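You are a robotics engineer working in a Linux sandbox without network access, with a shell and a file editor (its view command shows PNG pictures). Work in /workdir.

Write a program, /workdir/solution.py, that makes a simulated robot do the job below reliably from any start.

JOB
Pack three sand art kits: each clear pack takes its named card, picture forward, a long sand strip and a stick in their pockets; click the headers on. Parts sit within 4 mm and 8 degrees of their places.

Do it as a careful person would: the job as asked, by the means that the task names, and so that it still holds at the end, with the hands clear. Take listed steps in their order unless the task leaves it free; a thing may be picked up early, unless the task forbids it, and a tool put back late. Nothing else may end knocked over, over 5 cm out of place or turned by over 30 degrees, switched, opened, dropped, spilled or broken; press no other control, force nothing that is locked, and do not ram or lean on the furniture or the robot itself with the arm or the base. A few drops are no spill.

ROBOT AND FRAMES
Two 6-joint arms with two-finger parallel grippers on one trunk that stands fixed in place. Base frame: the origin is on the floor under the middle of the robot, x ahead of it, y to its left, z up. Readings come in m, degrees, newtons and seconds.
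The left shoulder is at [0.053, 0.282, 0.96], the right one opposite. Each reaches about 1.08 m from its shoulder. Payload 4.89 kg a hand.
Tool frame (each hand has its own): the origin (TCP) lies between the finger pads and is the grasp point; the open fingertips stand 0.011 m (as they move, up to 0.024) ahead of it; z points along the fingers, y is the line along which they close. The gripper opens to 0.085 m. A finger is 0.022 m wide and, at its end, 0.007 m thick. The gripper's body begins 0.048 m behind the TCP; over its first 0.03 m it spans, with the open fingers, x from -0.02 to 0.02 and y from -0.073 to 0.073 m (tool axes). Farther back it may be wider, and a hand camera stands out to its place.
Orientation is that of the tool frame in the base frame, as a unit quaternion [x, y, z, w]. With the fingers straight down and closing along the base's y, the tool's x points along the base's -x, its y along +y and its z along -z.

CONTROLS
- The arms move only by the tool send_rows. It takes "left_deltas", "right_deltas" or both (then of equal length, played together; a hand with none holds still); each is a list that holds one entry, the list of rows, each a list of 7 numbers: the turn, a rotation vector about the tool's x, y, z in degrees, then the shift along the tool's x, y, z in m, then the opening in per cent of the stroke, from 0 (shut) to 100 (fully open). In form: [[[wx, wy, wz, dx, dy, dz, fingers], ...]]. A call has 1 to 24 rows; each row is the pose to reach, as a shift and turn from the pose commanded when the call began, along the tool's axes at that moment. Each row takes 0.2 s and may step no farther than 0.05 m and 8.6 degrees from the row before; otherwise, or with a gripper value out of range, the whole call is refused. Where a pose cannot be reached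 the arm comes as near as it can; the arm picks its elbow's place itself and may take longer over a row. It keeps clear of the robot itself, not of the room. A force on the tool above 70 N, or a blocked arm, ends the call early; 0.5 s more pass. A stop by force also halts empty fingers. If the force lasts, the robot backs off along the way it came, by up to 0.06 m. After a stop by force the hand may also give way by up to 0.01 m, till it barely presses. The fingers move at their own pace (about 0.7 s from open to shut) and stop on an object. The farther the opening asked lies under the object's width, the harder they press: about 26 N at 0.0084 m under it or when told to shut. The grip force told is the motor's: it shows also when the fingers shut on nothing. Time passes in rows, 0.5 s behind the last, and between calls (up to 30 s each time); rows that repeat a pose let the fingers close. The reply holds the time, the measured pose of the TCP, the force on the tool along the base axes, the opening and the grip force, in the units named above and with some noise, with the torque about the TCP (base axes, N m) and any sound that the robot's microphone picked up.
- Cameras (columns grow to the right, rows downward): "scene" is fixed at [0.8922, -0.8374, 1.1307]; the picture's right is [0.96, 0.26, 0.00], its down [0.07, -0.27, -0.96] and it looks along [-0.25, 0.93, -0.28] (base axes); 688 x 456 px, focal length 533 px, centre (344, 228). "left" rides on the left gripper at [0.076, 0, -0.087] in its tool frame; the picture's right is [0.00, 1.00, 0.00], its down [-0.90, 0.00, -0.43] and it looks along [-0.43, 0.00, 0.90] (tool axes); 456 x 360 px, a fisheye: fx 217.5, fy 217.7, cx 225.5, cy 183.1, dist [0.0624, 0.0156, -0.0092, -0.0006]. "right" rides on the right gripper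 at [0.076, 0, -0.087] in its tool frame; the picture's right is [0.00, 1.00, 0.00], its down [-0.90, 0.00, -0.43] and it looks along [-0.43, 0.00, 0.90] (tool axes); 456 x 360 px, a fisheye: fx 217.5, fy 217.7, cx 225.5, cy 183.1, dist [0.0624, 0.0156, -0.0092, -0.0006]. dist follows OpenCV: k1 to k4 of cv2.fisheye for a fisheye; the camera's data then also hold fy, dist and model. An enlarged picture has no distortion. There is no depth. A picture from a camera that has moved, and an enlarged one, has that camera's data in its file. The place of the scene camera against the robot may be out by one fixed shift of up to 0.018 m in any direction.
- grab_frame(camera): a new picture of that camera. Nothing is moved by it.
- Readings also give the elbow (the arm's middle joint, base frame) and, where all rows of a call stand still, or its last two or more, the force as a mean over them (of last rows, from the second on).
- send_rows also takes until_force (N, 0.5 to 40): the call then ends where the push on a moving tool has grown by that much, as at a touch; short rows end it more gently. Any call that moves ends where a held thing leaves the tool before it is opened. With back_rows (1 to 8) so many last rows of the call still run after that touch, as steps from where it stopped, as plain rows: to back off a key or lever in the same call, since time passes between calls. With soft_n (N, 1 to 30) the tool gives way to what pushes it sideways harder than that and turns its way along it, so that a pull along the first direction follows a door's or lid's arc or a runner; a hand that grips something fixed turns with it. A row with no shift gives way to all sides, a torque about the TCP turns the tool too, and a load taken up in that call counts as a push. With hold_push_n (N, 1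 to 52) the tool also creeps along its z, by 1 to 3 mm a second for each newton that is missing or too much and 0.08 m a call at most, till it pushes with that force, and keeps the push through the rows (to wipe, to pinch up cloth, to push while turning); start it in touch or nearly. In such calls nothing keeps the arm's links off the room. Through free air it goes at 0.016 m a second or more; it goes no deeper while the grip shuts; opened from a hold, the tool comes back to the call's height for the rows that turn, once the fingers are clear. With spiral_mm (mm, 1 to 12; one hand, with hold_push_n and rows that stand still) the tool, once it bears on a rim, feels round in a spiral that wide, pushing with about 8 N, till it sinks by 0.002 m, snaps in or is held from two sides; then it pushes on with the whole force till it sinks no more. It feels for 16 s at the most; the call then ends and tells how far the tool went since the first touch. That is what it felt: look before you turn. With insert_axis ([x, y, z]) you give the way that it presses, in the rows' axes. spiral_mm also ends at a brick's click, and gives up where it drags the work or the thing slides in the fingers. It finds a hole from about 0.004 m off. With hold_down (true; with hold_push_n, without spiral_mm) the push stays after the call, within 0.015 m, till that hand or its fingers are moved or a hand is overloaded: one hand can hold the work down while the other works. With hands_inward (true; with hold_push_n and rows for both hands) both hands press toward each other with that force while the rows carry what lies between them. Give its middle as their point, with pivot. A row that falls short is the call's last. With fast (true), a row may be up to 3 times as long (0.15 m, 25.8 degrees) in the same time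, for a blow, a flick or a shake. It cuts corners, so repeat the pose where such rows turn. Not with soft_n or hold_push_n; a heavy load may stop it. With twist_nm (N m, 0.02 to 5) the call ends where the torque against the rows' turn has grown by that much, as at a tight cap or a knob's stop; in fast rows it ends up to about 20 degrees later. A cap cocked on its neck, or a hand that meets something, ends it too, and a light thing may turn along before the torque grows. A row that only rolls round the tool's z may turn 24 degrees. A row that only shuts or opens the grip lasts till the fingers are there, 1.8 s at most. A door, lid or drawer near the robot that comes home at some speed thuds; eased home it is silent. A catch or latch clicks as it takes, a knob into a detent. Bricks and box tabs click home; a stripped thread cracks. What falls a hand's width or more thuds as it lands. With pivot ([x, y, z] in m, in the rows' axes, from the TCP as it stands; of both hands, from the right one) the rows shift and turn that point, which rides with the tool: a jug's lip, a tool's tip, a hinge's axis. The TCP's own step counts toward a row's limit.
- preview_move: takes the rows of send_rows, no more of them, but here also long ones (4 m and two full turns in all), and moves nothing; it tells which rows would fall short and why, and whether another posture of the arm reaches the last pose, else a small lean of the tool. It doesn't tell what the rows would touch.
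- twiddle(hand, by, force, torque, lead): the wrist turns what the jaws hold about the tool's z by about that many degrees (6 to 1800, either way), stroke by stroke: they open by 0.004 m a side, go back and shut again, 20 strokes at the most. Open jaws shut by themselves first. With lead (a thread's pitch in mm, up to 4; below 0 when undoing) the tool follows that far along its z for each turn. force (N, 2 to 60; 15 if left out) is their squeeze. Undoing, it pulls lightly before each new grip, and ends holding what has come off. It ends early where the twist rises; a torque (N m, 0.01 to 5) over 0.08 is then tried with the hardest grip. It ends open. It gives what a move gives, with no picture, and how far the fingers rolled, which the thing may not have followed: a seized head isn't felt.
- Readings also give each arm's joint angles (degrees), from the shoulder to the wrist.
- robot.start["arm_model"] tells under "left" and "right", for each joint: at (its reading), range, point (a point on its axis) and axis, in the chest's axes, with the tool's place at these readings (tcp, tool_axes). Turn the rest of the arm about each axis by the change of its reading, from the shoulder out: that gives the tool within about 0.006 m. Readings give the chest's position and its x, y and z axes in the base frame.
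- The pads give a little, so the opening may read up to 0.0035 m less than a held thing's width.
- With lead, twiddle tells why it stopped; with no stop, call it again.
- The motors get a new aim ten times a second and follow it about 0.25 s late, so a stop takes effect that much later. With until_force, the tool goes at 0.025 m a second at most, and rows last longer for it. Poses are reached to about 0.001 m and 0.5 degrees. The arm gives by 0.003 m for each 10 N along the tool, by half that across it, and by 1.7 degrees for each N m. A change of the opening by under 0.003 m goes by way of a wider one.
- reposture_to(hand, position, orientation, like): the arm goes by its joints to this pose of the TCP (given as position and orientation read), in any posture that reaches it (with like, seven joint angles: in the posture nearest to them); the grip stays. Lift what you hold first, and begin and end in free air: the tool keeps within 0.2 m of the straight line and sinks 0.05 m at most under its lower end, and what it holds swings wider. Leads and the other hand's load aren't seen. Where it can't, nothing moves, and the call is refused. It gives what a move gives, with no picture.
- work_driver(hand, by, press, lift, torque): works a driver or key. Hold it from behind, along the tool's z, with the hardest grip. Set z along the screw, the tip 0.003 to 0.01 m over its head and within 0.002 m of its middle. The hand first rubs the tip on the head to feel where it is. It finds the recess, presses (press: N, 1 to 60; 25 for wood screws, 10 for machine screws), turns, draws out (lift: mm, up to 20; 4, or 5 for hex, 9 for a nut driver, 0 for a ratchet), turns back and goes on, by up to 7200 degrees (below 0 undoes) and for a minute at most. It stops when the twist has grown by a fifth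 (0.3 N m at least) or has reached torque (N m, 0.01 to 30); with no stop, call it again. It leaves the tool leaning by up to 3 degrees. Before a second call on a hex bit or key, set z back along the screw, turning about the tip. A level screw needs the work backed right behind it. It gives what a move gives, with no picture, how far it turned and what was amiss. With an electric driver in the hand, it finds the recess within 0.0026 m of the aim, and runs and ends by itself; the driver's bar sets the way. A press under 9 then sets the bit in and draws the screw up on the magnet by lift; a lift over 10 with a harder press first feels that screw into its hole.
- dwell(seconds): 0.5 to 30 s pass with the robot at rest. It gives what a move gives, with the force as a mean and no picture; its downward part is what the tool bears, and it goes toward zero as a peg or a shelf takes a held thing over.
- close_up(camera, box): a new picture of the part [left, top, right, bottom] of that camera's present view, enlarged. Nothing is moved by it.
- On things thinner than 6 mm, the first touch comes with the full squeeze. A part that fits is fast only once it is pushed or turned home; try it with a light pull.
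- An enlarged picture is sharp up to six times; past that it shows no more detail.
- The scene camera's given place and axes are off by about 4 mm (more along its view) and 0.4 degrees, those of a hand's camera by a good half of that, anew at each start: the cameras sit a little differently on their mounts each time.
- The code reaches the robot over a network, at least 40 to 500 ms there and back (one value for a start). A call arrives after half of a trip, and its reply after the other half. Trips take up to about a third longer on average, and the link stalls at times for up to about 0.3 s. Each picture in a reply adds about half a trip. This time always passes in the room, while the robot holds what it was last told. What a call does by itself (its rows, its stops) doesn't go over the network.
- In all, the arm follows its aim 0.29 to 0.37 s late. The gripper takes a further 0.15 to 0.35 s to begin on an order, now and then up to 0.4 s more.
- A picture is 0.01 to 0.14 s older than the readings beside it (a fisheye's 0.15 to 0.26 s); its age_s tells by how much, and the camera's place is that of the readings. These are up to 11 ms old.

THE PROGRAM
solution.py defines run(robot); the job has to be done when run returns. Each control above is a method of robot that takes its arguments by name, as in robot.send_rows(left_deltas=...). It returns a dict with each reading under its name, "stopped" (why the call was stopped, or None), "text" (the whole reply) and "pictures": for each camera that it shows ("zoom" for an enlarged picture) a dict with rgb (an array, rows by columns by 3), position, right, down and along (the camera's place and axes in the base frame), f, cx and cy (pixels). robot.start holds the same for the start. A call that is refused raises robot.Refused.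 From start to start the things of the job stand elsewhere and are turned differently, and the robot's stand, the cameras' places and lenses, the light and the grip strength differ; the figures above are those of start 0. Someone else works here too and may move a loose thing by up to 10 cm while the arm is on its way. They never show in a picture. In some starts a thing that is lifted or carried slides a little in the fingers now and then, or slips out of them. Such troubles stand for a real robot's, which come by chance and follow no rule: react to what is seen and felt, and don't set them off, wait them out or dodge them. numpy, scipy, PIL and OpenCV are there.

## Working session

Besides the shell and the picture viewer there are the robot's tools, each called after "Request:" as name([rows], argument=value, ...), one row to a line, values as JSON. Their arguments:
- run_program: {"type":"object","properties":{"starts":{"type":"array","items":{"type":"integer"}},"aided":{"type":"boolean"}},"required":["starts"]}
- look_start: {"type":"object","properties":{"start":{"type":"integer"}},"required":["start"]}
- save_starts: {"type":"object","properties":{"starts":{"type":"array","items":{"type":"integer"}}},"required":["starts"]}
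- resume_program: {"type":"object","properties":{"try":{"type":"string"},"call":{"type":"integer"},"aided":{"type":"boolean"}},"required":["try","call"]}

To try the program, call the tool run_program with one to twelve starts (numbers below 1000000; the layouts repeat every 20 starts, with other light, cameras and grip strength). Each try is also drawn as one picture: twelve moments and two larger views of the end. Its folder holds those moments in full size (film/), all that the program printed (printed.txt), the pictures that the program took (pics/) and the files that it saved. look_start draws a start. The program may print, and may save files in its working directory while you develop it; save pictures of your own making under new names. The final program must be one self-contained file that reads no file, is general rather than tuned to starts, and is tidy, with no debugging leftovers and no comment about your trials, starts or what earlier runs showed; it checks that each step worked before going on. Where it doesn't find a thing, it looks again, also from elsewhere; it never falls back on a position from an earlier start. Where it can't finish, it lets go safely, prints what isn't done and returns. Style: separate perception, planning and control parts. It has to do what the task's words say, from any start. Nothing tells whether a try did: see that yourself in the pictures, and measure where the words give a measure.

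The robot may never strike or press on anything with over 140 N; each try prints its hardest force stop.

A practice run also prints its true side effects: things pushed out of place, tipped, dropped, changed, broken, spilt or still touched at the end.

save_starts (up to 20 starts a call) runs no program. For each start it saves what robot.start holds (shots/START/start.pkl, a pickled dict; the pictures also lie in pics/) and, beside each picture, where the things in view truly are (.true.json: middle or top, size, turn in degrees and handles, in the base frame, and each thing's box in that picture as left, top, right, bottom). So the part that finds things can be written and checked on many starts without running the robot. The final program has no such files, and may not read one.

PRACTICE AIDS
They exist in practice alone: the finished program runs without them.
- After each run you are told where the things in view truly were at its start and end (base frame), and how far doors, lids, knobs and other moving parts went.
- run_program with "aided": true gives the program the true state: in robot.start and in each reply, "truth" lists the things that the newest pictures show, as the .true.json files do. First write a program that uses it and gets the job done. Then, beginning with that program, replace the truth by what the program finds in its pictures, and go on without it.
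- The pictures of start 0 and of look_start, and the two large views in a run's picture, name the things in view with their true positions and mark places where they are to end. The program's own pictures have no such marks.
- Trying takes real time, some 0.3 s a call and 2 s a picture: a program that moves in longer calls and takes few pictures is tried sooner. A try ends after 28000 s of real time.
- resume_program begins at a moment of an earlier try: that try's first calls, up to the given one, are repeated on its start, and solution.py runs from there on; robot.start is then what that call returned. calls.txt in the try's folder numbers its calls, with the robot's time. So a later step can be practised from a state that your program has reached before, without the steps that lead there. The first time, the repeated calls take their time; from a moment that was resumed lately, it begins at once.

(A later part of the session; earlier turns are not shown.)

```bash
cd /workdir; ls; ls dev; ls runs | tail -20; cat dev/build.sh; cat dev/rep.sh; diff -r dev/src_v7 dev/src
```

```text
__pycache__
dev
layouts.txt
pics
runs
shots
solution.py
start0
a.txt
b.txt
base.py
base2.py
build.sh
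cal0.py
cal_start0.pkl
collect_a.py
core.py
drops.py
drops_early.py
drops_hdr.py
drops_only.py
drops_v1.py
ds.py
dslide.py
exp1.py
exp10.py
exp11.py
exp12.py
exp2.py
exp3.py
exp4.py
exp5.py
exp6.py
exp7.py
exp8.py
feas.py
kin.py
lab.py
m.png
m10.png
m6.png
m7.png
mkposes.py
mont.py
only_first.py
ov.py
poses_card,header.pkl
poses_strip,stick.pkl
rect.py
rep.sh
rep2.sh
rep3.sh
sc0.png
sc12.png
sc18.png
sc6.png
showlog.py
spy.py
src
src_v1
src_v2
src_v3
src_v4
src_v5
src_v6
src_v7
steps.py
sub.py
syn.py
t1.py
t2.py
tf.py
th.py
tk.py
tm.out
tm.py
tp.py
ts.py
tw.py
wrap.py
044_start548
044_start549
044_start550
044_start552
045_start560
045_start563
045_start564
045_start567
045_start570
045_start573
045_start576
045_start577
046_start580
046_start583
046_start584
046_start587
046_start590
046_start593
046_start596
046_start597
#!/bin/bash
# build.sh [extra files...]  -> solution.py ; "build.sh final" gives the core alone
cd /workdir/dev
cat src/*.py > core.py
if [ "$1" = final ]; then cp core.py ../solution.py; else cat core.py "$@" wrap.py > ../solution.py; fi
python3 -m py_compile ../solution.py && wc -l ../solution.py
#!/bin/bash
cd /workdir/runs
for d in $1*; do echo "== $d lined $(grep -c lined $d/said.txt) sure $(grep -c ' sure' $d/said.txt) snaps $(grep -c 'heard: snap' $d/said.txt) surveys $(grep -c survey $d/said.txt) $(cat $d/printed.txt)"
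grep -E "NOT |FAILED|PUT BACK|PUSHED|short|!|lined.*None" $d/said.txt | grep -v "heard: snap" | sed -E 's/ +/ /g; s/; the commanded.*//; s/the force on the tool changed by as much as was asked/touch/' | cut -c1-150
grep lined $d/said.txt | python3 -c "
import sys,re
for l in sys.stdin:
    m=re.findall(r'\[([^\]]*)\]',l)
    if len(m)==3:
        a,b=[[float(x) for x in t.split()] for t in m[:2]]
        if abs(a[0])>1.2 or abs(a[1])>1 or abs(a[2]-3)>2 or max(map(abs,b[:3]))>4.5 or max(map(abs,b[3:]))>2: print(' '.join(l.split())[:130])"
done
diff -r dev/src_v7/0_geometry.py dev/src/0_geometry.py
225c225
< LANE_END = 131.0        # and come onto that lane here, short of the gaps at the stand's ends
---
> LOWEST_CARRY = -74.0    # and with their feet no lower than this against the rims, which clears a header on the counter
diff -r dev/src_v7/2_planning.py dev/src/2_planning.py
162,163c162,163
< def way_in_front(level, kind, index, pick, sign, height):
<     """Hand poses that carry a part along the front of the packs, clear of their mouths.
---
> def way_in_front(level, kind, index, pick, sign, headroom, obstacles):
>     """Hand poses that carry a part round to the front of the packs, along it and up before its own pack.
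165,166c165,166
<     level is the pack's frame without its lean. A tall part leans slightly towards the packs, so
<     that it would topple away from the counter's edge if it were lost.
---
>     level is the pack's frame without its lean. So that a part would stay on the counter if it were
>     lost, it travels as low as it can, and a tall one leans slightly towards the packs.
173,175c173,192
<     ends = lattice(LANE - kind.boxes[0][1, 0], (sign * LANE_END, PACK_OFFSETS[index] + kind.pocket[1]), height)
<     lane = [level @ Pose(end) @ pick.hold for end in ends]
<     return [pick.way[0], *map(leaning, (pick.way[1], *lane))]
---
>     def on_lane(along, height):
>         return leaning(level @ Pose((LANE - half_depth, along, height)) @ pick.hold)
> 
>     def is_free(way):
>         tools = [tool for start, goal in zip(way, way[1:]) for tool in route(start, goal, sign, 12, 6)]
>         body = np.concatenate([tool @ pick.hold.inv() @ kind.points(4) for tool in tools])
>         balls = np.r_[hand_balls(tools), np.c_[body, np.zeros(len(body))]]
>         return all(within_reach(tool, sign) for tool in way) and clearance(balls, obstacles) > 7
> 
>     lift, top = pick.way
>     half_depth, half_width, _ = kind.boxes[0][1]
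>     x, y, z = level.inv() @ lift @ pick.hold.inv().p
>     entry = y if x < LANE + 10 else sign * (PACKS[1, 1] + half_width + 14)
>     end = PACK_OFFSETS[index] + kind.pocket[1]
>     for height in np.arange(LOWEST_CARRY, 0, 15):
>         corner = leaning(Pose(level.R @ (0, sign * max(sign * (entry - y), 0), height - z)) @ lift)
>         way = [lift, corner, on_lane(entry, height), on_lane(end, height), on_lane(end, headroom)]
>         if is_free(way):
>             return way
>     return [lift, leaning(top), on_lane(entry, headroom), on_lane(end, headroom)]
305,306c322,323
< def pushing_starts(kind, part, lane, turns, obstacles):
<     """Poses of a shut hand just behind a part on a lane, or on a stick, which rolls; each with the point that it pushes."""
---
> def pushing_starts(kind, part, lane, turns, obstacles, gap):
>     """Poses of a shut hand a gap behind a part on a lane, or on a stick, which rolls; each with the point that it pushes."""
308c325
<     for ahead, turn in itertools.product((-3, 9, 19) if kind is STICK else (-3,), turns):
---
>     for ahead, turn in itertools.product((-gap, 9, 19) if kind is STICK else (-gap,), turns):
365c382
<     merits = {}
---
>     merits, gap = {}, 2.5 + leeway
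380c397
<         starts = ((tool, point) for tool, point in pushing_starts(kind, part, lane, turns, obstacles)
---
>         starts = ((tool, point) for tool, point in pushing_starts(kind, part, lane, turns, obstacles, gap)
390c407
<                     yield merit(laid_down(kind, moved, floors)) - doubt, start, (count + 0.6) * step
---
>                     yield merit(laid_down(kind, moved, floors)) - doubt, start, count * step + gap * lane.R[:, 0]
diff -r dev/src_v7/3_control.py dev/src/3_control.py
632,633c632,635
<             way = way_in_front(Pose(self.pack.p, self.stand.R), kind, index, pick, arm.sign, self.headroom())
<             self.deliver(arm, kind, index, pick, zip(way, (10, *[Arm.ROW_SHIFT] * 3)))
---
>             others = [(pose, kind.boxes[0]) for pose in self.waiting[kind].values()]
>             level = Pose(self.pack.p, self.stand.R)
>             way = way_in_front(level, kind, index, pick, arm.sign, self.headroom(), self.obstacles() + others)
>             self.deliver(arm, kind, index, pick, zip(way, (10, *[Arm.ROW_SHIFT] * 4)))
```

```bash
cd /workdir; cat dev/exp12.py; for d in runs/046*; do echo "== $d"; grep -E "INJECTED|LANDED|landed|floor" $d/said.txt | cut -c1-170 | head -30; done | head -150
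```

```text
# practice harness: the fingers open once for each part somewhere on its way
import random
_send = Arm.send
def send(self, steps, openings=None, **options):
    at = getattr(self, 'drop_at', None)
    if at is None or at >= len(steps):
        if at is not None: self.drop_at -= len(steps)
        return _send(self, steps, openings, **options)
    self.drop_at = None
    say('INJECTED DROP at', (self.pose @ steps[at]).p)
    steps = (steps + steps[-1:] * 3)[:min(at + 4, 24)]
    _send(self, steps, [self.drop_open if k >= at else 0 for k in range(len(steps))], **options)
    self.grip(0); self.stopped = 'drop'
Arm.send = send
_deliver = Packer.deliver
def deliver(self, arm, kind, index, pick, way):
    way = list(way)
    if way[0][1] == 10 and not self.astray:
        goal = waiting_pose(self.pack, kind, index) @ pick.hold
        n0 = len(glide(arm.pose, pick.way[0], 10, 7)) + 2
        legs = [w for w, _ in way] + [goal]
        n2 = sum(len(glide(a, b, 40, 7)) + 2 for a, b in zip(legs, legs[1:]))
        arm.drop_at, arm.drop_open = n0 + self.rnd.randrange(1, n2 - 4), kind.thickness + (4.5 if kind is CARD else 2.6)
        self.astray = True
    try:
        return _deliver(self, arm, kind, index, pick, way)
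    finally:
        arm.drop_at = None
Packer.deliver = deliver
def known(robot):
    P = Packer(robot); T = robot.start['truth']
    pack = [t for t in T if 'pack' in t['name']][0]
    P.stand = place(pack['centre'][0] * 1000, pack['centre'][1] * 1000, 787); P.pack = P.stand @ PACK_IN_STAND
    P.names = ['fish', 'car', 'deer']
    P.waiting[CARD] = {n: P.stand @ place(x + 3, y, -23, pitch=-3) for n, (x, y) in zip(P.names, ((3, 305), (59, 227), (-53, 383)))}
    P.waiting[STRIP] = {k: P.stand @ place(x, -210, -23) for k, x in enumerate((-54, 6, 66))}
    P.waiting[STICK] = {k: P.stand @ place(x + 2, -254, -23) for k, x in enumerate((-54, 6, 66))}
    P.block = P.stand @ place(6, -210, -23)
    return P

SEEN = []
Packer.insert = lambda self, *a: True
Packer.make_sure = lambda self, *a, **k: True
def run(robot):
    P = known(robot); P.rnd = random.Random(int(abs(robot.start['left_wrist_force'][0] * 1e4) + robot.start['left_position'][0] * 1e4))
    P.waiting[HEADER] = {k: place(t['centre'][0] * 1000, t['centre'][1] * 1000, 760, yaw=t['yaw'] + 90) for k, t in enumerate(t for t in robot.start['truth'] if 'header' in t['name'])}
    P.inspect_header = lambda arm, rough: rough
    SEEN.extend(np.array(t['centre']) for t in robot.start['truth'])
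    for kind in (HEADER, STRIP, STICK, CARD):
        arm = P.carrier(kind)
        for index in (0, 1, 2):
            keep = dict(P.waiting[kind]); key, _ = P.choose(kind, index); P.astray = False
            if key is None: continue
            P.pack_standing(kind, index); keep.pop(key); P.waiting[kind] = keep
            arm.opening = STROKE; arm.move(Pose((*arm.pose.p[:2], 1020), arm.pose.R))
            T = robot.grab_frame(camera='scene')['truth'] + robot.grab_frame(camera=arm.side)['truth']
            t = [t for t in T if kind.name in t['name'] and all(np.linalg.norm(np.array(t['centre']) - c) > 0.006 for c in SEEN)]
            SEEN.extend(np.array(u['centre']) for u in T)
            say('T', kind.name, str(t and (*rel(P, np.array(t[0]['centre']) * 1000), t[0]['tilt'])).replace(' ', ''))
== runs/046_start580
19 INJECTED DROP at [ 748.3 -193.9  876.2]
47 INJECTED DROP at [ 808.8 -141.1  877.7]
73 INJECTED DROP at [ 892.8 -306.9  877.7]
105 INJECTED DROP at [719.9 220.8 988.3]
128 INJECTED DROP at [720.  131.8 921.4]
155 INJECTED DROP at [720.   34.8 990.4]
181 INJECTED DROP at [717.8 178.8 982.4]
204 INJECTED DROP at [720.9 -43.4 926.4]
226 INJECTED DROP at [720.9 -43.4 926.4]
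254 INJECTED DROP at [760.5 395.  939.3]
274 INJECTED DROP at [828.1 344.1 939.2]
297 INJECTED DROP at [724.2  20.1 939.2]
== runs/046_start583
30 INJECTED DROP at [602.1  59.9 961.7]
61 INJECTED DROP at [ 733.8 -335.3  878.1]
90 INJECTED DROP at [ 681.5 -245.5  878. ]
124 INJECTED DROP at [620.5   6.6 921.2]
154 INJECTED DROP at [620.9 -93.  921.5]
180 INJECTED DROP at [ 620.  -202.8  921.4]
207 INJECTED DROP at [620.9  33.1 926.4]
234 INJECTED DROP at [ 672.2 -291.1  926.4]
262 INJECTED DROP at [ 620.9 -160.9  926.4]
314 INJECTED DROP at [624.5 127.2 939.1]
342 INJECTED DROP at [693.4 183.8 939.9]
373 INJECTED DROP at [ 624.2 -129.9 1038.2]
== runs/046_start584
21 INJECTED DROP at [ 801.7 -299.4  877.4]
50 INJECTED DROP at [752.3 -20.4 877.7]
76 INJECTED DROP at [ 752.1 -191.7  877. ]
102 INJECTED DROP at [770.  124.7 920.7]
126 INJECTED DROP at [770.   -5.5 921.6]
150 INJECTED DROP at [ 772.1 -123.8  921.7]
172 INJECTED DROP at [770.9 -27.1 926.2]
211 INJECTED DROP at [ 770.9 -110.9 1010.4]
241 INJECTED DROP at [774.8 178.4 938.7]
264 INJECTED DROP at [774.2 210.6 939.2]
287 INJECTED DROP at [774.5 183.  938.8]
== runs/046_start587
24 INJECTED DROP at [752.2 115.1 960.2]
53 INJECTED DROP at [752.1  62.9 961.7]
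88 INJECTED DROP at [752.1 -34.1 961.7]
111 INJECTED DROP at [769.8  62.1 919.1]
136 INJECTED DROP at [769.9   5.6 921.5]
161 INJECTED DROP at [769.3 -14.8 955.2]
212 INJECTED DROP at [ 882.2 -191.1  926.4]
243 INJECTED DROP at [774.2 196.3 939.4]
265 INJECTED DROP at [774.2 260.6 939.2]
289 INJECTED DROP at [774.2 -29.9 939.2]
== runs/046_start590
23 INJECTED DROP at [ 652.1 -137.6  877.7]
49 INJECTED DROP at [ 747.  -136.5  877.3]
106 INJECTED DROP at [ 670.  -147.1  921.4]
129 INJECTED DROP at [670.   81.8 921.4]
153 INJECTED DROP at [670.  -15.2 921.4]
176 INJECTED DROP at [ 670.9 -119.7  926. ]
216 INJECTED DROP at [ 782.2 -191.1  926.4]
243 INJECTED DROP at [722.1 372.1 939.2]
265 INJECTED DROP at [674.4 182.9 939.8]
290 INJECTED DROP at [674.4 170.1 939.1]
== runs/046_start593
21 INJECTED DROP at [ 702.1 -101.   877.6]
53 INJECTED DROP at [ 703.7 -255.   877.8]
88 INJECTED DROP at [ 741.1 -337.   877.9]
134 INJECTED DROP at [ 720.  -252.8  921.4]
229 INJECTED DROP at [ 721.2 -210.4  954.4]
264 INJECTED DROP at [723.7  77.8 938.8]
294 INJECTED DROP at [724.2 -82.9 939.2]
324 INJECTED DROP at [724.7 121.9 938.1]
== runs/046_start596
== runs/046_start597
24 INJECTED DROP at [651.6 135.5 878.3]
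55 INJECTED DROP at [679.2 -87.1 878.2]
90 INJECTED DROP at [ 809.  -218.1  877.5]
148 INJECTED DROP at [670.  -52.8 921.4]
198 INJECTED DROP at [670.9  86.1 926.4]
227 INJECTED DROP at [ 670.9  -10.9 1010.4]
269 INJECTED DROP at [709.2 394.3 940.2]
293 INJECTED DROP at [674.2 310.6 939.2]
319 INJECTED DROP at [674.3 168.1 939.3]grep: runs/046_start596/said.txt: No such file or directory
```

```bash
cd /workdir/dev; cat src/3_control.py
```

```text
# ======================================================================================
# Control
# ======================================================================================


class Stuck(Exception):
    """A step cannot be finished."""


class Dropped(Exception):
    """The part is no longer between the fingers."""

    def __init__(self, where):
        self.where = where      # about where it left them


class Arm:
    """One arm with its gripper and its camera."""

    ROW_SHIFT, ROW_TURN, ROWS = 40.0, 7.0, 22

    def __init__(self, robot, side):
        self.robot, self.side = robot, side
        self.sign = 1 if side == 'left' else -1
        self.opening = STROKE
        self.mount, self.balance = MOUNT, np.ones(3)
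        self.snapped = False
        self.read(robot.start)

    def read(self, reply):
        turn = Rotation.from_quat(reply[self.side + '_orientation']).as_matrix()
        self.pose = Pose(np.array(reply[self.side + '_position']) * 1000, turn)
        self.width = reply[self.side + '_gripper_width'] * 1000
        self.force = np.array(reply[self.side + '_wrist_force'])
        self.stopped = reply['stopped']
        self.snapped |= 'snap' in reply['text']

    def send(self, steps, openings=None, **options):
        """Play poses that are given in the hand's own frame."""
        rows = [[*map(float, turn_of(step.R)), *map(float, step.p / 1000), 100 * opening / STROKE]
                for step, opening in zip(steps, openings or itertools.repeat(self.opening))]
        self.read(self.robot.send_rows(**{self.side + '_deltas': [rows]}, **options))

    def move(self, *goals, pace=ROW_SHIFT):
        """Go through the goals in straight lines. Tells whether the last one was reached."""
        path = []
        for start, goal in zip((self.pose,) + goals, goals):
            path += route(start, goal, self.sign, pace, self.ROW_TURN) + [goal]
        while path:
            rows, path = path[:self.ROWS], path[self.ROWS:]
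            self.send([self.pose.inv() @ row for row in rows + rows[-1:]])
            if self.stopped or not near(self.pose, rows[-1], 7, 1.4):
                return False
        return True

    def settle(self, goal, tip):
        """Creep up on a pose until a point that rides with the hand is in place.

        The joints move in small jumps, so each further try is content with a little less.
        """
        if not near(self.pose, goal, 4, 1.5) and not self.move(goal, pace=10):
            return
        for tolerance in np.linspace(0.3, 0.8, 7):
            miss = (self.pose @ tip).p - (goal @ tip).p
            if np.all(np.abs(miss) < (tolerance, tolerance, 1.0)) and near(self.pose, goal, 2.5, 0.4):
                return
            self.send([place(*(0.8 * (self.pose.inv() @ goal).coords()))] * 2)
            if self.stopped:
                return

    def press(self, shift, force, pace):
        """Move straight by the shift, but stop at a touch. Tells whether the way was free."""
        count = int(np.clip(np.ceil(np.linalg.norm(shift) / pace), 1, self.ROWS))
        self.send([Pose(self.pose.R.T @ shift * k / count) for k in range(1, count + 1)], until_force=force)
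        return not self.stopped

    def grip(self, opening):
        self.opening = opening
        self.send([Pose()] * 2)

    def scrape_shut(self, opening, push):
        """Close the fingers while their tips bear on what lies under the part."""
        self.send([Pose()] * 10, [self.opening] * 6 + [opening] * 4, hold_push_n=push)
        self.opening = opening

    def wipe(self, shift):
        """Move sideways by the shift while the fingertips bear lightly on what is under them."""
        count = int(np.clip(np.linalg.norm(shift) / 2.5, 4, self.ROWS))
        self.send([Pose(self.pose.R.T @ shift * max(k, 0) / count) for k in range(-1, count + 1)],
                  hold_push_n=4, until_force=15)

    def take(self, pick, beyond=0, slack=3, pace=6):
        """From the hover go in as far as the grasp, or beyond it up to a touch, and grip. Tells whether the part is held."""
        free = self.press(pick.grasp.back(-beyond).p - self.pose.p, force=5, pace=pace)
        if not free and (pick.grasp.inv() @ self.pose.p)[2] < -slack:
            return False
        opening = pick.width - 4 if pick.width > STROKE / 2 else 0      # a card's edges take only a light grip
        if free or not beyond:
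            self.grip(opening)
        else:
            self.scrape_shut(opening, push=5 if 4 < pick.width < STROKE / 2 else 12)
        if self.holds(pick.width):
            return True
        self.grip(pick.opening)
        return False

    def holds(self, width):
        """Whether a thing of that width is between the shut fingers."""
        reading, least, most = self.width, max(0.5 * width, width - 2.8), width + 2.5
        if not least + 0.4 < reading < most:
            reading = np.median([self.wait() for _ in range(3)])
        return least < reading < most

    def wait(self):
        self.read(self.robot.dwell(seconds=0.5))
        return self.width

    def view(self, picture):
        axes = np.c_[picture['right'], picture['down'], picture['along']]
        tool = Pose(self.pose.p, Rotation.from_matrix(axes @ MOUNT.R.T).as_matrix())
        return View(picture, tool, self.mount, self.balance)

    def look(self):
        return self.view(self.robot.grab_frame(camera=self.side)['pictures'][self.side])

    def look_at(self, points):
        """An enlarged picture that takes in the points."""
        lens = View(self.robot.start['pictures'][self.side], self.pose, self.mount, self.balance)
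        return self.view(self.robot.close_up(camera=self.side, box=lens.square_around(points))['pictures']['zoom'])


class Packer:
    """The job, step by step. One hand carries a part while the other watches the pack from the front."""

    NUDGES = ((0, 0), (0, 0), (-1, 0), (1, 0), (0, 1.2), (0, -1.2), (-2, 0), (1.6, 0))

    def __init__(self, robot):
        self.left, self.right = Arm(robot, 'left'), Arm(robot, 'right')
        self.stand = self.pack = self.names = None
        self.waiting = {kind: {} for kind in KINDS}     # the parts last seen standing: {name or number: pose}
        self.block = None       # the block that holds strips and sticks
        self.rails = []         # the rails of the card rack
        self.done = set()       # (kind, index of the pack)
        self.load = {}          # arm -> the pick of the part that it holds
        self.lost_at = {}       # kind -> about where such a part last went astray
        self.vain = dict.fromkeys(KINDS, 0)     # searches that found nothing
        self.tried = []         # where grasps have been tried since the last slide
        self.leeway = 0.5       # the room that a sliding hand leaves; it grows each time the hand is stopped short

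    # ---------------------------------------------------------------------- getting about

    def travel(self, arm, goal):
        """Go to a pose by a way that passes over everything on the counter."""
        if near(arm.pose, goal, 4, 1):
            return True
        height = self.stand.p[2] + 185 if self.stand else 0
        corners = [pose.raised(height - pose.p[2]) for pose in (arm.pose, goal) if pose.p[2] < height - 10]
        return arm.move(*corners, goal)

    def park(self, arm):
        arm.opening = STROKE
        self.travel(arm, parking(arm.sign))

    def other(self, arm):
        return self.left if arm is self.right else self.right

    def carrier(self, kind):
        return self.left if kind is CARD else self.right

    def missing(self, kind):
        """The packs that are ready for a part of this kind; a header goes only on a pack that is full."""
        first = KINDS[:-1] if kind is HEADER else ()
        return [i for i in range(3) if (kind, i) not in self.done and all((other, i) in self.done for other in first)]

    # ---------------------------------------------------------------------- looking

    def find_stand(self):
        """Find the stand, read its labels and check both cameras against their own fingers."""
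        arms = self.left, self.right
        for turn in range(len(overviews(1))):
            views = []
            for arm in arms:
                self.travel(arm, overviews(arm.sign)[turn])
                if turn == 0:
                    arm.balance = white_balance(arm.look())
                views.append(arm.look())
                self.park(arm)
            for rough in spot_stand(views)[:2]:
                sights = [self.inspect_stand(arm, rough) for arm in arms]
                if all(sights) and sights[0][1] == sights[1][1]:
                    self.stand = place(*np.mean([stand.coords() for stand, _ in sights], axis=0))
                    self.pack, self.names = self.stand @ PACK_IN_STAND, sights[0][1]
                    return
        raise Stuck('the stand with its three labels was not found')

    def inspect_stand(self, arm, rough):
        sight = None
        tools = [viewpoint(rough @ (-20, 0, 0), 340, elevation, rough.coords()[5]) for elevation in (55, 68, 42)]
        for tool in (tool for tool in tools if within_reach(tool, arm.sign)):
            self.travel(arm, tool)
            mount = camera_mount(arm.look_at(arm.pose @ lattice((-14, 14), (-56, 56), (-28, 14))), arm.width)
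            arm.mount = mount or arm.mount
            view = arm.look_at(rough @ lattice((-35, 0), (-150, 150), (-25, 0)))
            stand = measure_stand(view, rough)
            names = stand and name_prints([label_ink(view, stand, y) for y in PACK_OFFSETS], LABEL_PRINTS)
            sight = (stand, names) if names else sight
            if mount and names:
                break
        self.park(arm)
        return sight

    def survey(self, arm, kind, turn):
        """Look for the waiting parts of a kind; each turn looks from somewhere else."""
        count = 3 - sum(k is kind for k, _ in self.done)
        self.park(self.other(arm))
        arm.opening = STROKE
        if kind is STICK and self.block and turn % 2 == 0:
            return self.inspect_rack(arm, kind, self.block @ (0, -30, 0), turn, count)
        self.travel(arm, overviews(arm.sign)[turn % 4])
        view = arm.look()
        roughs = spot_parts([view], kind, self.stand)
        roughs = [rough for rough in roughs if in_sight(view, rough @ lattice(0, 0, 20), self.fixtures())]
        if kind is HEADER:
            found = []
            for rough in roughs[:count + 2]:
                header = len(found) < count and self.inspect_header(arm, rough)
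                if header and all(np.linalg.norm(header.p - other.p) > 15 for other in found):
                    found.append(header)
            return dict(enumerate(found))
        if not roughs:
            return {}
        group = [rough.p for rough in roughs[:count] if np.linalg.norm(rough.p - roughs[0].p) < 250]
        return self.inspect_rack(arm, kind, np.mean(group, axis=0), turn, count)

    def inspect_header(self, arm, rough):
        view = arm.look_at(rough @ lattice((-35, 35), (-70, 70), (0, 50)))
        return measure_header(view, rough, self.fixtures() + [(arm.pose, corners) for corners in finger_boxes(arm.width)])

    def inspect_rack(self, arm, kind, centre, turn, count):
        """Measure the cards, strips or sticks that stand about the centre from two sides."""
        distance, elevation, azimuths, half = (330, 28, (15, 45), 135) if kind is CARD else (280, 25, (-35, 30), 100)
        target = centre + (0, 0, 0.6 * kind.height)
        views = []
        for azimuth in azimuths:
            self.travel(arm, viewpoint(target, distance, elevation + 4 * (turn % 4), azimuth + self.stand.coords()[5]))
            views.append(arm.look_at(target + lattice((-0.6 * half, 0.6 * half), (-0.8 * half, 0.8 * half), (-40, 40))))
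        roughs = spot_parts(views, kind, self.stand, centre[:2], (150, 150), 1.5 if kind is STICK else 3)
        parts = measure_parts(views, kind, roughs)[:count]
        if kind is CARD:
            names = name_prints([unit(sum(card_ink(view, card) for view in views)) for card in parts], CARD_PRINTS)
            self.rails = self.rails or [place(*card.p, yaw=card.coords()[5]) for card in parts]
            return dict(zip(names or (), parts))
        if kind is STRIP and parts and count == 3:
            self.block = place(*np.mean([part.coords() for part in parts], axis=0))
        return dict(enumerate(parts))

    def look_for_strays(self, kind, spot, reach, doubt):
        """Look down at a spot from three sides. Gives the views and the parts that are there, but not in a pack."""
        arm = self.left if spot[1] > 0 else self.right
        self.park(self.other(arm))
        arm.opening, half, views = STROKE, reach + 0.45 * kind.height, []
        for tool in vantage_points(spot, arm.sign, self.obstacles(), self.vain[kind]):
            self.travel(arm, tool)
            views.append(arm.look_at(spot + lattice((-half, half), (-half, half), (0, 0.5 * reach))))
        places = [(self.pack, PACKS, 0.5)] + [(*thing, 2) for thing in self.headers_on()]
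        roughs = len(views) > 1 and spot_fallen(views, kind, spot, reach, doubt + 0.1 * self.vain[kind], self.stand.p[2] - STAND_HEIGHT)
        return views, [rough for rough in roughs or () if not any(lies_within(rough @ kind.core, *where) for where in places)
                       and not lines_up_with(views, rough @ kind.core, self.stand, LABEL_MARGIN)]

    def search(self, kind):
        """Search the counter for a part that is not where such parts stand. Gives its pose and the views of it, or None."""
        for spot in search_spots(self.stand, self.lost_at.get(kind, self.stand.p)):
            for glimpse in self.look_for_strays(kind, spot, 85, 0.18)[1][:2]:
                views, roughs = self.look_for_strays(kind, glimpse @ kind.middle, 30, 0)
                part = roughs and measure_fallen(views, kind, roughs[0])
                if part:
                    self.lost_at[kind] = part @ kind.middle
                    return part, views
        return None

    # ---------------------------------------------------------------------- fetching

    def headers_on(self):
        return [(pocket_pose(self.pack, k, i, k.pocket[2]), b) for k, i in self.done if k is HEADER for b in k.boxes]

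    def fixtures(self):
        """The stand, the packs with the headers that are on, the block and the rails, each as pose and box."""
        things = [(self.stand, STAND), (self.pack, PACKS)] + ([(self.block, BLOCK)] if self.block else [])
        if len(self.rails) == 3:
            things.append((place(*np.mean([rail.coords() for rail in self.rails], axis=0)), BOARD))
        return things + self.headers_on() + [(rail, RAIL) for rail in self.rails]

    def obstacles(self, taken=None):
        """What a hand has to keep clear of, but for the header that it takes."""
        headers = [(pose, b) for pose in self.waiting[HEADER].values() if pose is not taken for b in HEADER.boxes]
< truncated lines 298-370 >
...       self.carry(arm, waiting)
        if not pack:
            return None
        self.pack = with_lean(pack, self.stand)
        held = self.sight_along(arm, kind, index, held)
        if not held:
            return None
        held = above.tool.inv() @ measure_across(above, kind, above.tool @ held)
        goal = pocket_pose(self.pack, kind, index, 3, *nudge)
        for _ in range(3):
            arm.settle(goal @ held.inv(), held)
            self.check_hold(arm)
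            held = self.sight_along(arm, kind, index, held)
            if not held:
                return None
            _, along, height, roll, _, _ = (goal.inv() @ arm.pose @ held).coords()
            if abs(along) < 0.7 and abs(height) < 1.5 and abs(roll) < 0.8:
                break
        return held

    def depth(self, arm, held):
        return -(self.pack.inv() @ arm.pose @ held).p[2]

    def sink(self, arm, held, depth, force, pace):
        """Lower the part along the pack until its foot is that deep or it meets that force. Gives the depth."""
        arm.press(self.pack.R @ (0, 0, self.depth(arm, held) - depth), force, pace)
        self.check_hold(arm)
        return self.depth(arm, held)

    def enter(self, arm, kind, held):
        """Lower a lined-up part as far as the fingers can take it. Tells whether it went in."""
        if kind is HEADER:
            depth = self.sink(arm, held, 11, force=8, pace=1.5)
            if depth > 3 and not arm.snapped:
                depth = self.sink(arm, held, 16, force=18, pace=1.0)
            return arm.snapped or depth > 8
        fingertips = (held.inv() @ lattice((-11, 11), 0, FINGER_REACH))[:, 2].min()
        return (self.sink(arm, held, 9, force=3, pace=1.5) > 4
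                and self.sink(arm, held, fingertips - 4, force=6, pace=4) > fingertips - 12)

    def insert(self, arm, kind, index, held):
        """Put the held part into its pocket, or click the header on. Tells whether that worked."""
        for nudge in self.NUDGES:
            seen = self.line_up(arm, kind, index, held, nudge)
            if seen:
                held = seen
                if self.enter(arm, kind, held):
                    return True
                self.carry(arm, self.risen(arm, self.depth(arm, held) + 10), pace=8)
        return False

    def risen(self, arm, height):
        return Pose(arm.pose.p + self.pack.R @ (0, 0, height), arm.pose.R)

    def let_go(self, arm):
        arm.grip(min(self.load.pop(arm).width + 12, STROKE))

    def put_back(self, arm):
        """Set the held part down where it came from."""
        pick = self.load[arm]
        self.park(self.other(arm))
        if arm.pose.p[2] > pick.way[0].p[2] + 10:
            self.travel(arm, pick.way[-1])
        for nudge in self.NUDGES:
            arm.move(Pose(pick.way[0].p + (*nudge, 0), pick.grasp.R), pace=15)
            arm.press(pick.grasp.p - pick.way[0].p, force=4, pace=3)
            if arm.pose.p[2] < pick.grasp.p[2] + 12:
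                break
        self.let_go(arm)
        arm.move(pick.way[0], pace=15)

    def push_home(self, arm, kind, index):
        """Press a part that stands proud down with the shut fingertips."""
        arm.grip(0)
        above = arm.pose
        home = pushing_pose(self.pack, kind, index, above)
        arm.move(Pose((*home.p[:2], above.p[2]), above.R))
        arm.press(home.p - arm.pose.p - (0, 0, 7 if kind is HEADER else 0), force=20 if kind is HEADER else 4, pace=2.5)
        arm.move(above, pace=15)

    def make_sure(self, arm, kind, index, let_go=True):
        """See whether a part sits right in a pack and note it; one that stands proud is pushed home."""
        seat, watcher = pocket_pose(self.pack, kind, index, kind.pocket[2]), self.other(arm)
        middle = (0, PACK_OFFSETS[index], 0)
        for elevation in (0, 12):
            self.travel(watcher, front_viewpoint(self.pack, index, elevation=elevation))
            front = watcher.look_at(self.pack @ (lattice(0, (-62, 62), (-105, 45)) + middle))
            above = arm.look_at(self.pack @ (lattice((-15, 15), (-48, 48), 0) + middle)) if kind is CARD else None
            proud = sticks_out(front, kind, seat) and not (kind is HEADER and (arm.snapped or elevation))
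            if not proud and is_in_place(front, above, kind, seat):
                self.done.add((kind, index))
                return True
            if not (proud or let_go):
                break
            if elevation == 0:
                self.push_home(arm, kind, index)
        return False

    def deliver(self, arm, kind, index, pick, way):
        """Take a grasped part along the way to its pack and leave it there."""
        self.load[arm], arm.snapped = pick, False
        try:
            for goal, pace in way:
                self.carry(arm, goal, pace=pace)
            if not self.insert(arm, kind, index, pick.hold.inv()):
                return self.put_back(arm)
        except Dropped as drop:
            self.lost_at[kind] = drop.where
            return self.after_drop(arm, kind, index, pick)
        self.let_go(arm)
        arm.move(self.risen(arm, 50), pace=15)
        if not self.make_sure(arm, kind, index):
            self.waiting[kind] = {}

    # ---------------------------------------------------------------------- recovering

    def after_drop(self, arm, kind, index, pick):
        """A part that slipped out over its pack may have gone in: look."""
        self.waiting[kind] = {}
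        x, y, z = self.pack.inv() @ arm.pose @ pick.hold.inv().p
        if abs(x) < 30 and abs(y - PACK_OFFSETS[index]) < PITCH / 2 and z > kind.pocket[2] - 10:
            arm.grip(pick.opening)
            arm.move(self.risen(arm, 50), pace=15)
            self.make_sure(arm, kind, index, let_go=False)

    def around_stray(self, kind):
        """What a hand has to keep clear of when it goes for a fallen part."""
        sticks_stand = self.block and len(self.missing(STICK)) > (kind is STICK)
        return self.obstacles() + ([(self.block, ROW_OF_STICKS)] if sticks_stand else [])

    def slide(self, kind, part):
        """Slide a fallen part to a freer place with the shut fingertips. Tells whether there was a way to try."""
        setting = self.stand, self.meeting_place()[2], self.around_stray(kind), self.leeway
        plans = {arm: plan for arm in (self.left, self.right) if (plan := plan_slide(kind, part, arm.sign, *setting))}
        if not plans:
            return False
        arm = max(plans, key=lambda arm: plans[arm][0] + 0.005 * arm.sign * part.p[1])
        _, touch, shift = plans[arm]
        self.park(self.other(arm))
        self.leeway, self.tried = self.leeway + 2.5, []
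        if self.hover(arm, touch):
            arm.settle(touch.hover, Pose())
            if not arm.press(touch.grasp.back(-12).p - arm.pose.p, force=3, pace=1.5) and near(arm.pose, touch.grasp, 15, 3):
                arm.wipe(shift)
                self.lost_at[kind], self.leeway = self.lost_at[kind] + shift, 0.5
            arm.move(arm.pose.back(30), pace=10)
        return True

    def choose_pinch(self, kind, part):
        """The hand and the pinch that suit a fallen part best; a pinch that failed before comes last."""
        def cost(option):
            arm, pick = option
            repeats = sum(np.linalg.norm(pick.grasp.p - tried) < 8 for tried in self.tried)
            return pick.cost + 30 * repeats - 0.02 * arm.sign * part.p[1]

        options = [(arm, pick) for arm in (self.left, self.right)
                   for pick in plan_pinches(kind, part, arm.sign, self.meeting_place()[2], self.around_stray(kind))]
        goals = self.goals(kind, self.missing(kind)[0])
        return next(((arm, pick) for arm, pick in sorted(options, key=cost)
                     if plan_handover(kind, self.meeting_place(), pick, arm.sign, goals)), (None, None))

    def meeting_place(self):
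        return self.stand @ (35, 0, 240)

    def identify(self, arm, pinch):
        """Hold a pinched card up and read it. Gives its pack and the pinch in its true frame, or None."""
        watcher = self.other(arm)
        for azimuth in (55, 70, 40):
            showing, watching = showing_poses(self.meeting_place(), arm.sign, azimuth)
            self.carry(arm, showing)
            self.travel(watcher, watching)
            card = arm.pose @ pinch.hold.inv()
            reading = read_card([hand.look_at(card @ lattice(0, (-48, 48), (-10, 128))) for hand in (arm, watcher)], card)
            self.park(watcher)
            if reading and self.names.index(reading[0]) in self.missing(CARD):
                return self.names.index(reading[0]), replace(pinch, hold=reading[1].inv() @ arm.pose)
        return None

    def hand_over(self, giver, kind, index, pinch):
        """Pass a pinched part to the other hand, which takes it by the top. Gives that hand's pick, or None."""
        taker = self.other(giver)
        plan = plan_handover(kind, self.meeting_place(), pinch, giver.sign, self.goals(kind, index))
        if not (plan and self.carry(giver, plan[0])):
            return None
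        pick = plan[1].moved(giver.pose @ plan[0].inv())
        taker.opening = pick.opening
        for aside in (0, 5, -5):
            attempt = pick.moved(Pose(aside * pick.grasp.R[:, 1]))
            if taker.move(pick.way[0], attempt.hover) and taker.take(attempt, pace=3):
                self.load[taker] = pick
                self.let_go(giver)
                giver.move(giver.pose.back(90), pace=20)
                self.park(giver)
                return pick
            taker.move(pick.way[0], pace=20)
            self.check_hold(giver)
        return None

    def pinch_up(self, arm, kind, pinch):
        """Lift a fallen part, pass it on and deliver it; if it cannot be passed on, lay it down again."""
        self.park(self.other(arm))
        self.tried.append(pinch.grasp.p)
        if self.hover(arm, pinch):
            arm.settle(pinch.hover, Pose())
            if arm.take(pinch, beyond=1 if kind is HEADER else 7, slack=8, pace=1.5):
                self.load[arm] = pinch
        try:
            if arm in self.load:
                self.carry(arm, pinch.way[0], pace=6)
                self.carry(arm, pinch.way[1], pace=25)
                known = self.identify(arm, pinch) if kind is CARD else (self.missing(kind)[0], pinch)
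                pick = known and self.hand_over(arm, kind, *known)
                if pick:
                    rest = Pose(pinch.grasp @ (0, 0, FINGER_REACH), self.stand.R) @ pick.hold
                    above = Pose((*rest.p[:2], pick.way[-1].p[2]), rest.R)
                    return self.deliver(self.other(arm), kind, known[0], replace(pick, grasp=rest, way=(above, above)),
                                        [(pick.way[-1], 30)])
                self.put_back(arm)
            arm.move(*pinch.way, pace=20)
        except Dropped as drop:
            self.lost_at[kind] = drop.where
            self.park(self.other(arm))

    def pack_upright(self, kind, part, views):
        """A stray part that is still nearly upright may be taken as usual. Tells whether that was tried."""
        key, index = 0, self.missing(kind)[0]
        if kind is CARD:
            key, part = read_card(views, part) or (None, part)
            index = self.names.index(key) if key else None
        self.waiting[kind] = {key: part}
        tried = part.R[2, 2] > 0.75 and index in self.missing(kind) and self.pack_standing(kind, index)
        if tried and self.waiting[kind]:        # the close look has put its pose right
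            self.pack_standing(kind, index)
        self.waiting[kind] = {}
        return tried

    def recover(self, kind):
        """Look for a stray part and try once to pack it. Tells whether there was anything to try."""
        self.waiting[HEADER] = self.survey(self.right, HEADER, 0) if kind is not HEADER else {}
        found = self.search(kind)
        if not found:
            self.vain[kind] += 1
            return False
        part, views = found
        tries = sum(np.linalg.norm((tried - part @ kind.middle)[:2]) < 55 for tried in self.tried)
        if tries % 3 == 2 and self.slide(kind, part) or self.pack_upright(kind, part, views):
            return True
        arm, pinch = self.choose_pinch(kind, part)
        if not pinch:
            return self.slide(kind, part)
        self.pinch_up(arm, kind, pinch)
        return True

    # ---------------------------------------------------------------------- the job

    def pack_standing(self, kind, index):
        """Try once to bring a waiting part into a pack. Tells whether there was one to try."""
        arm = self.carrier(kind)
        self.park(self.other(arm))
        key, planned = self.choose(kind, index)
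        pick = planned and self.fetch(arm, kind, key, planned)
        if pick:
            others = [(pose, kind.boxes[0]) for pose in self.waiting[kind].values()]
            level = Pose(self.pack.p, self.stand.R)
            way = way_in_front(level, kind, index, pick, arm.sign, self.headroom(), self.obstacles() + others)
            self.deliver(arm, kind, index, pick, zip(way, (10, *[Arm.ROW_SHIFT] * 4)))
        return bool(planned)

    def pack_part(self, kind, index, round_):
        """Bring a standing part into one pack; where it is missed or lost, look for it again."""
        looks = tries = 0
        while (kind, index) not in self.done and tries < 4:
            if self.pack_standing(kind, index):
                looks, tries = 0, tries + 1
            elif looks < 2:
                self.waiting[kind] = self.survey(self.carrier(kind), kind, looks * (round_ + 1))
                looks += 1
            else:
                return

    def work(self):
        """Cards, strips and sticks, then the headers. Later rounds go back to whatever is still missing."""
        self.find_stand()
        for round_ in range(4):
            for kind in KINDS if round_ else KINDS[:-1]:
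                for index in self.missing(kind):
                    self.pack_part(kind, index, round_)
                for _ in range(6):
                    if not (self.missing(kind) and self.vain[kind] < 2 and self.recover(kind)):
                        break

    def finish(self):
        """Put down what is still held, draw the hands back and tell what is not done."""
        for kind, index in itertools.product(KINDS, range(3)):
            if (kind, index) not in self.done:
                print(f'Not done: the {kind.name} of pack {index + 1} from the left.')
        for arm in list(self.load):
            self.put_back(arm)
        self.park(self.right)
        if self.pack:
            self.travel(self.left, front_viewpoint(self.pack, 1, distance=340, elevation=15))


def run(robot):
    packer = Packer(robot)
    try:
        packer.work()
    except (Stuck, robot.Refused) as trouble:
        print(f'Stopped: {trouble}')
    packer.finish()
```

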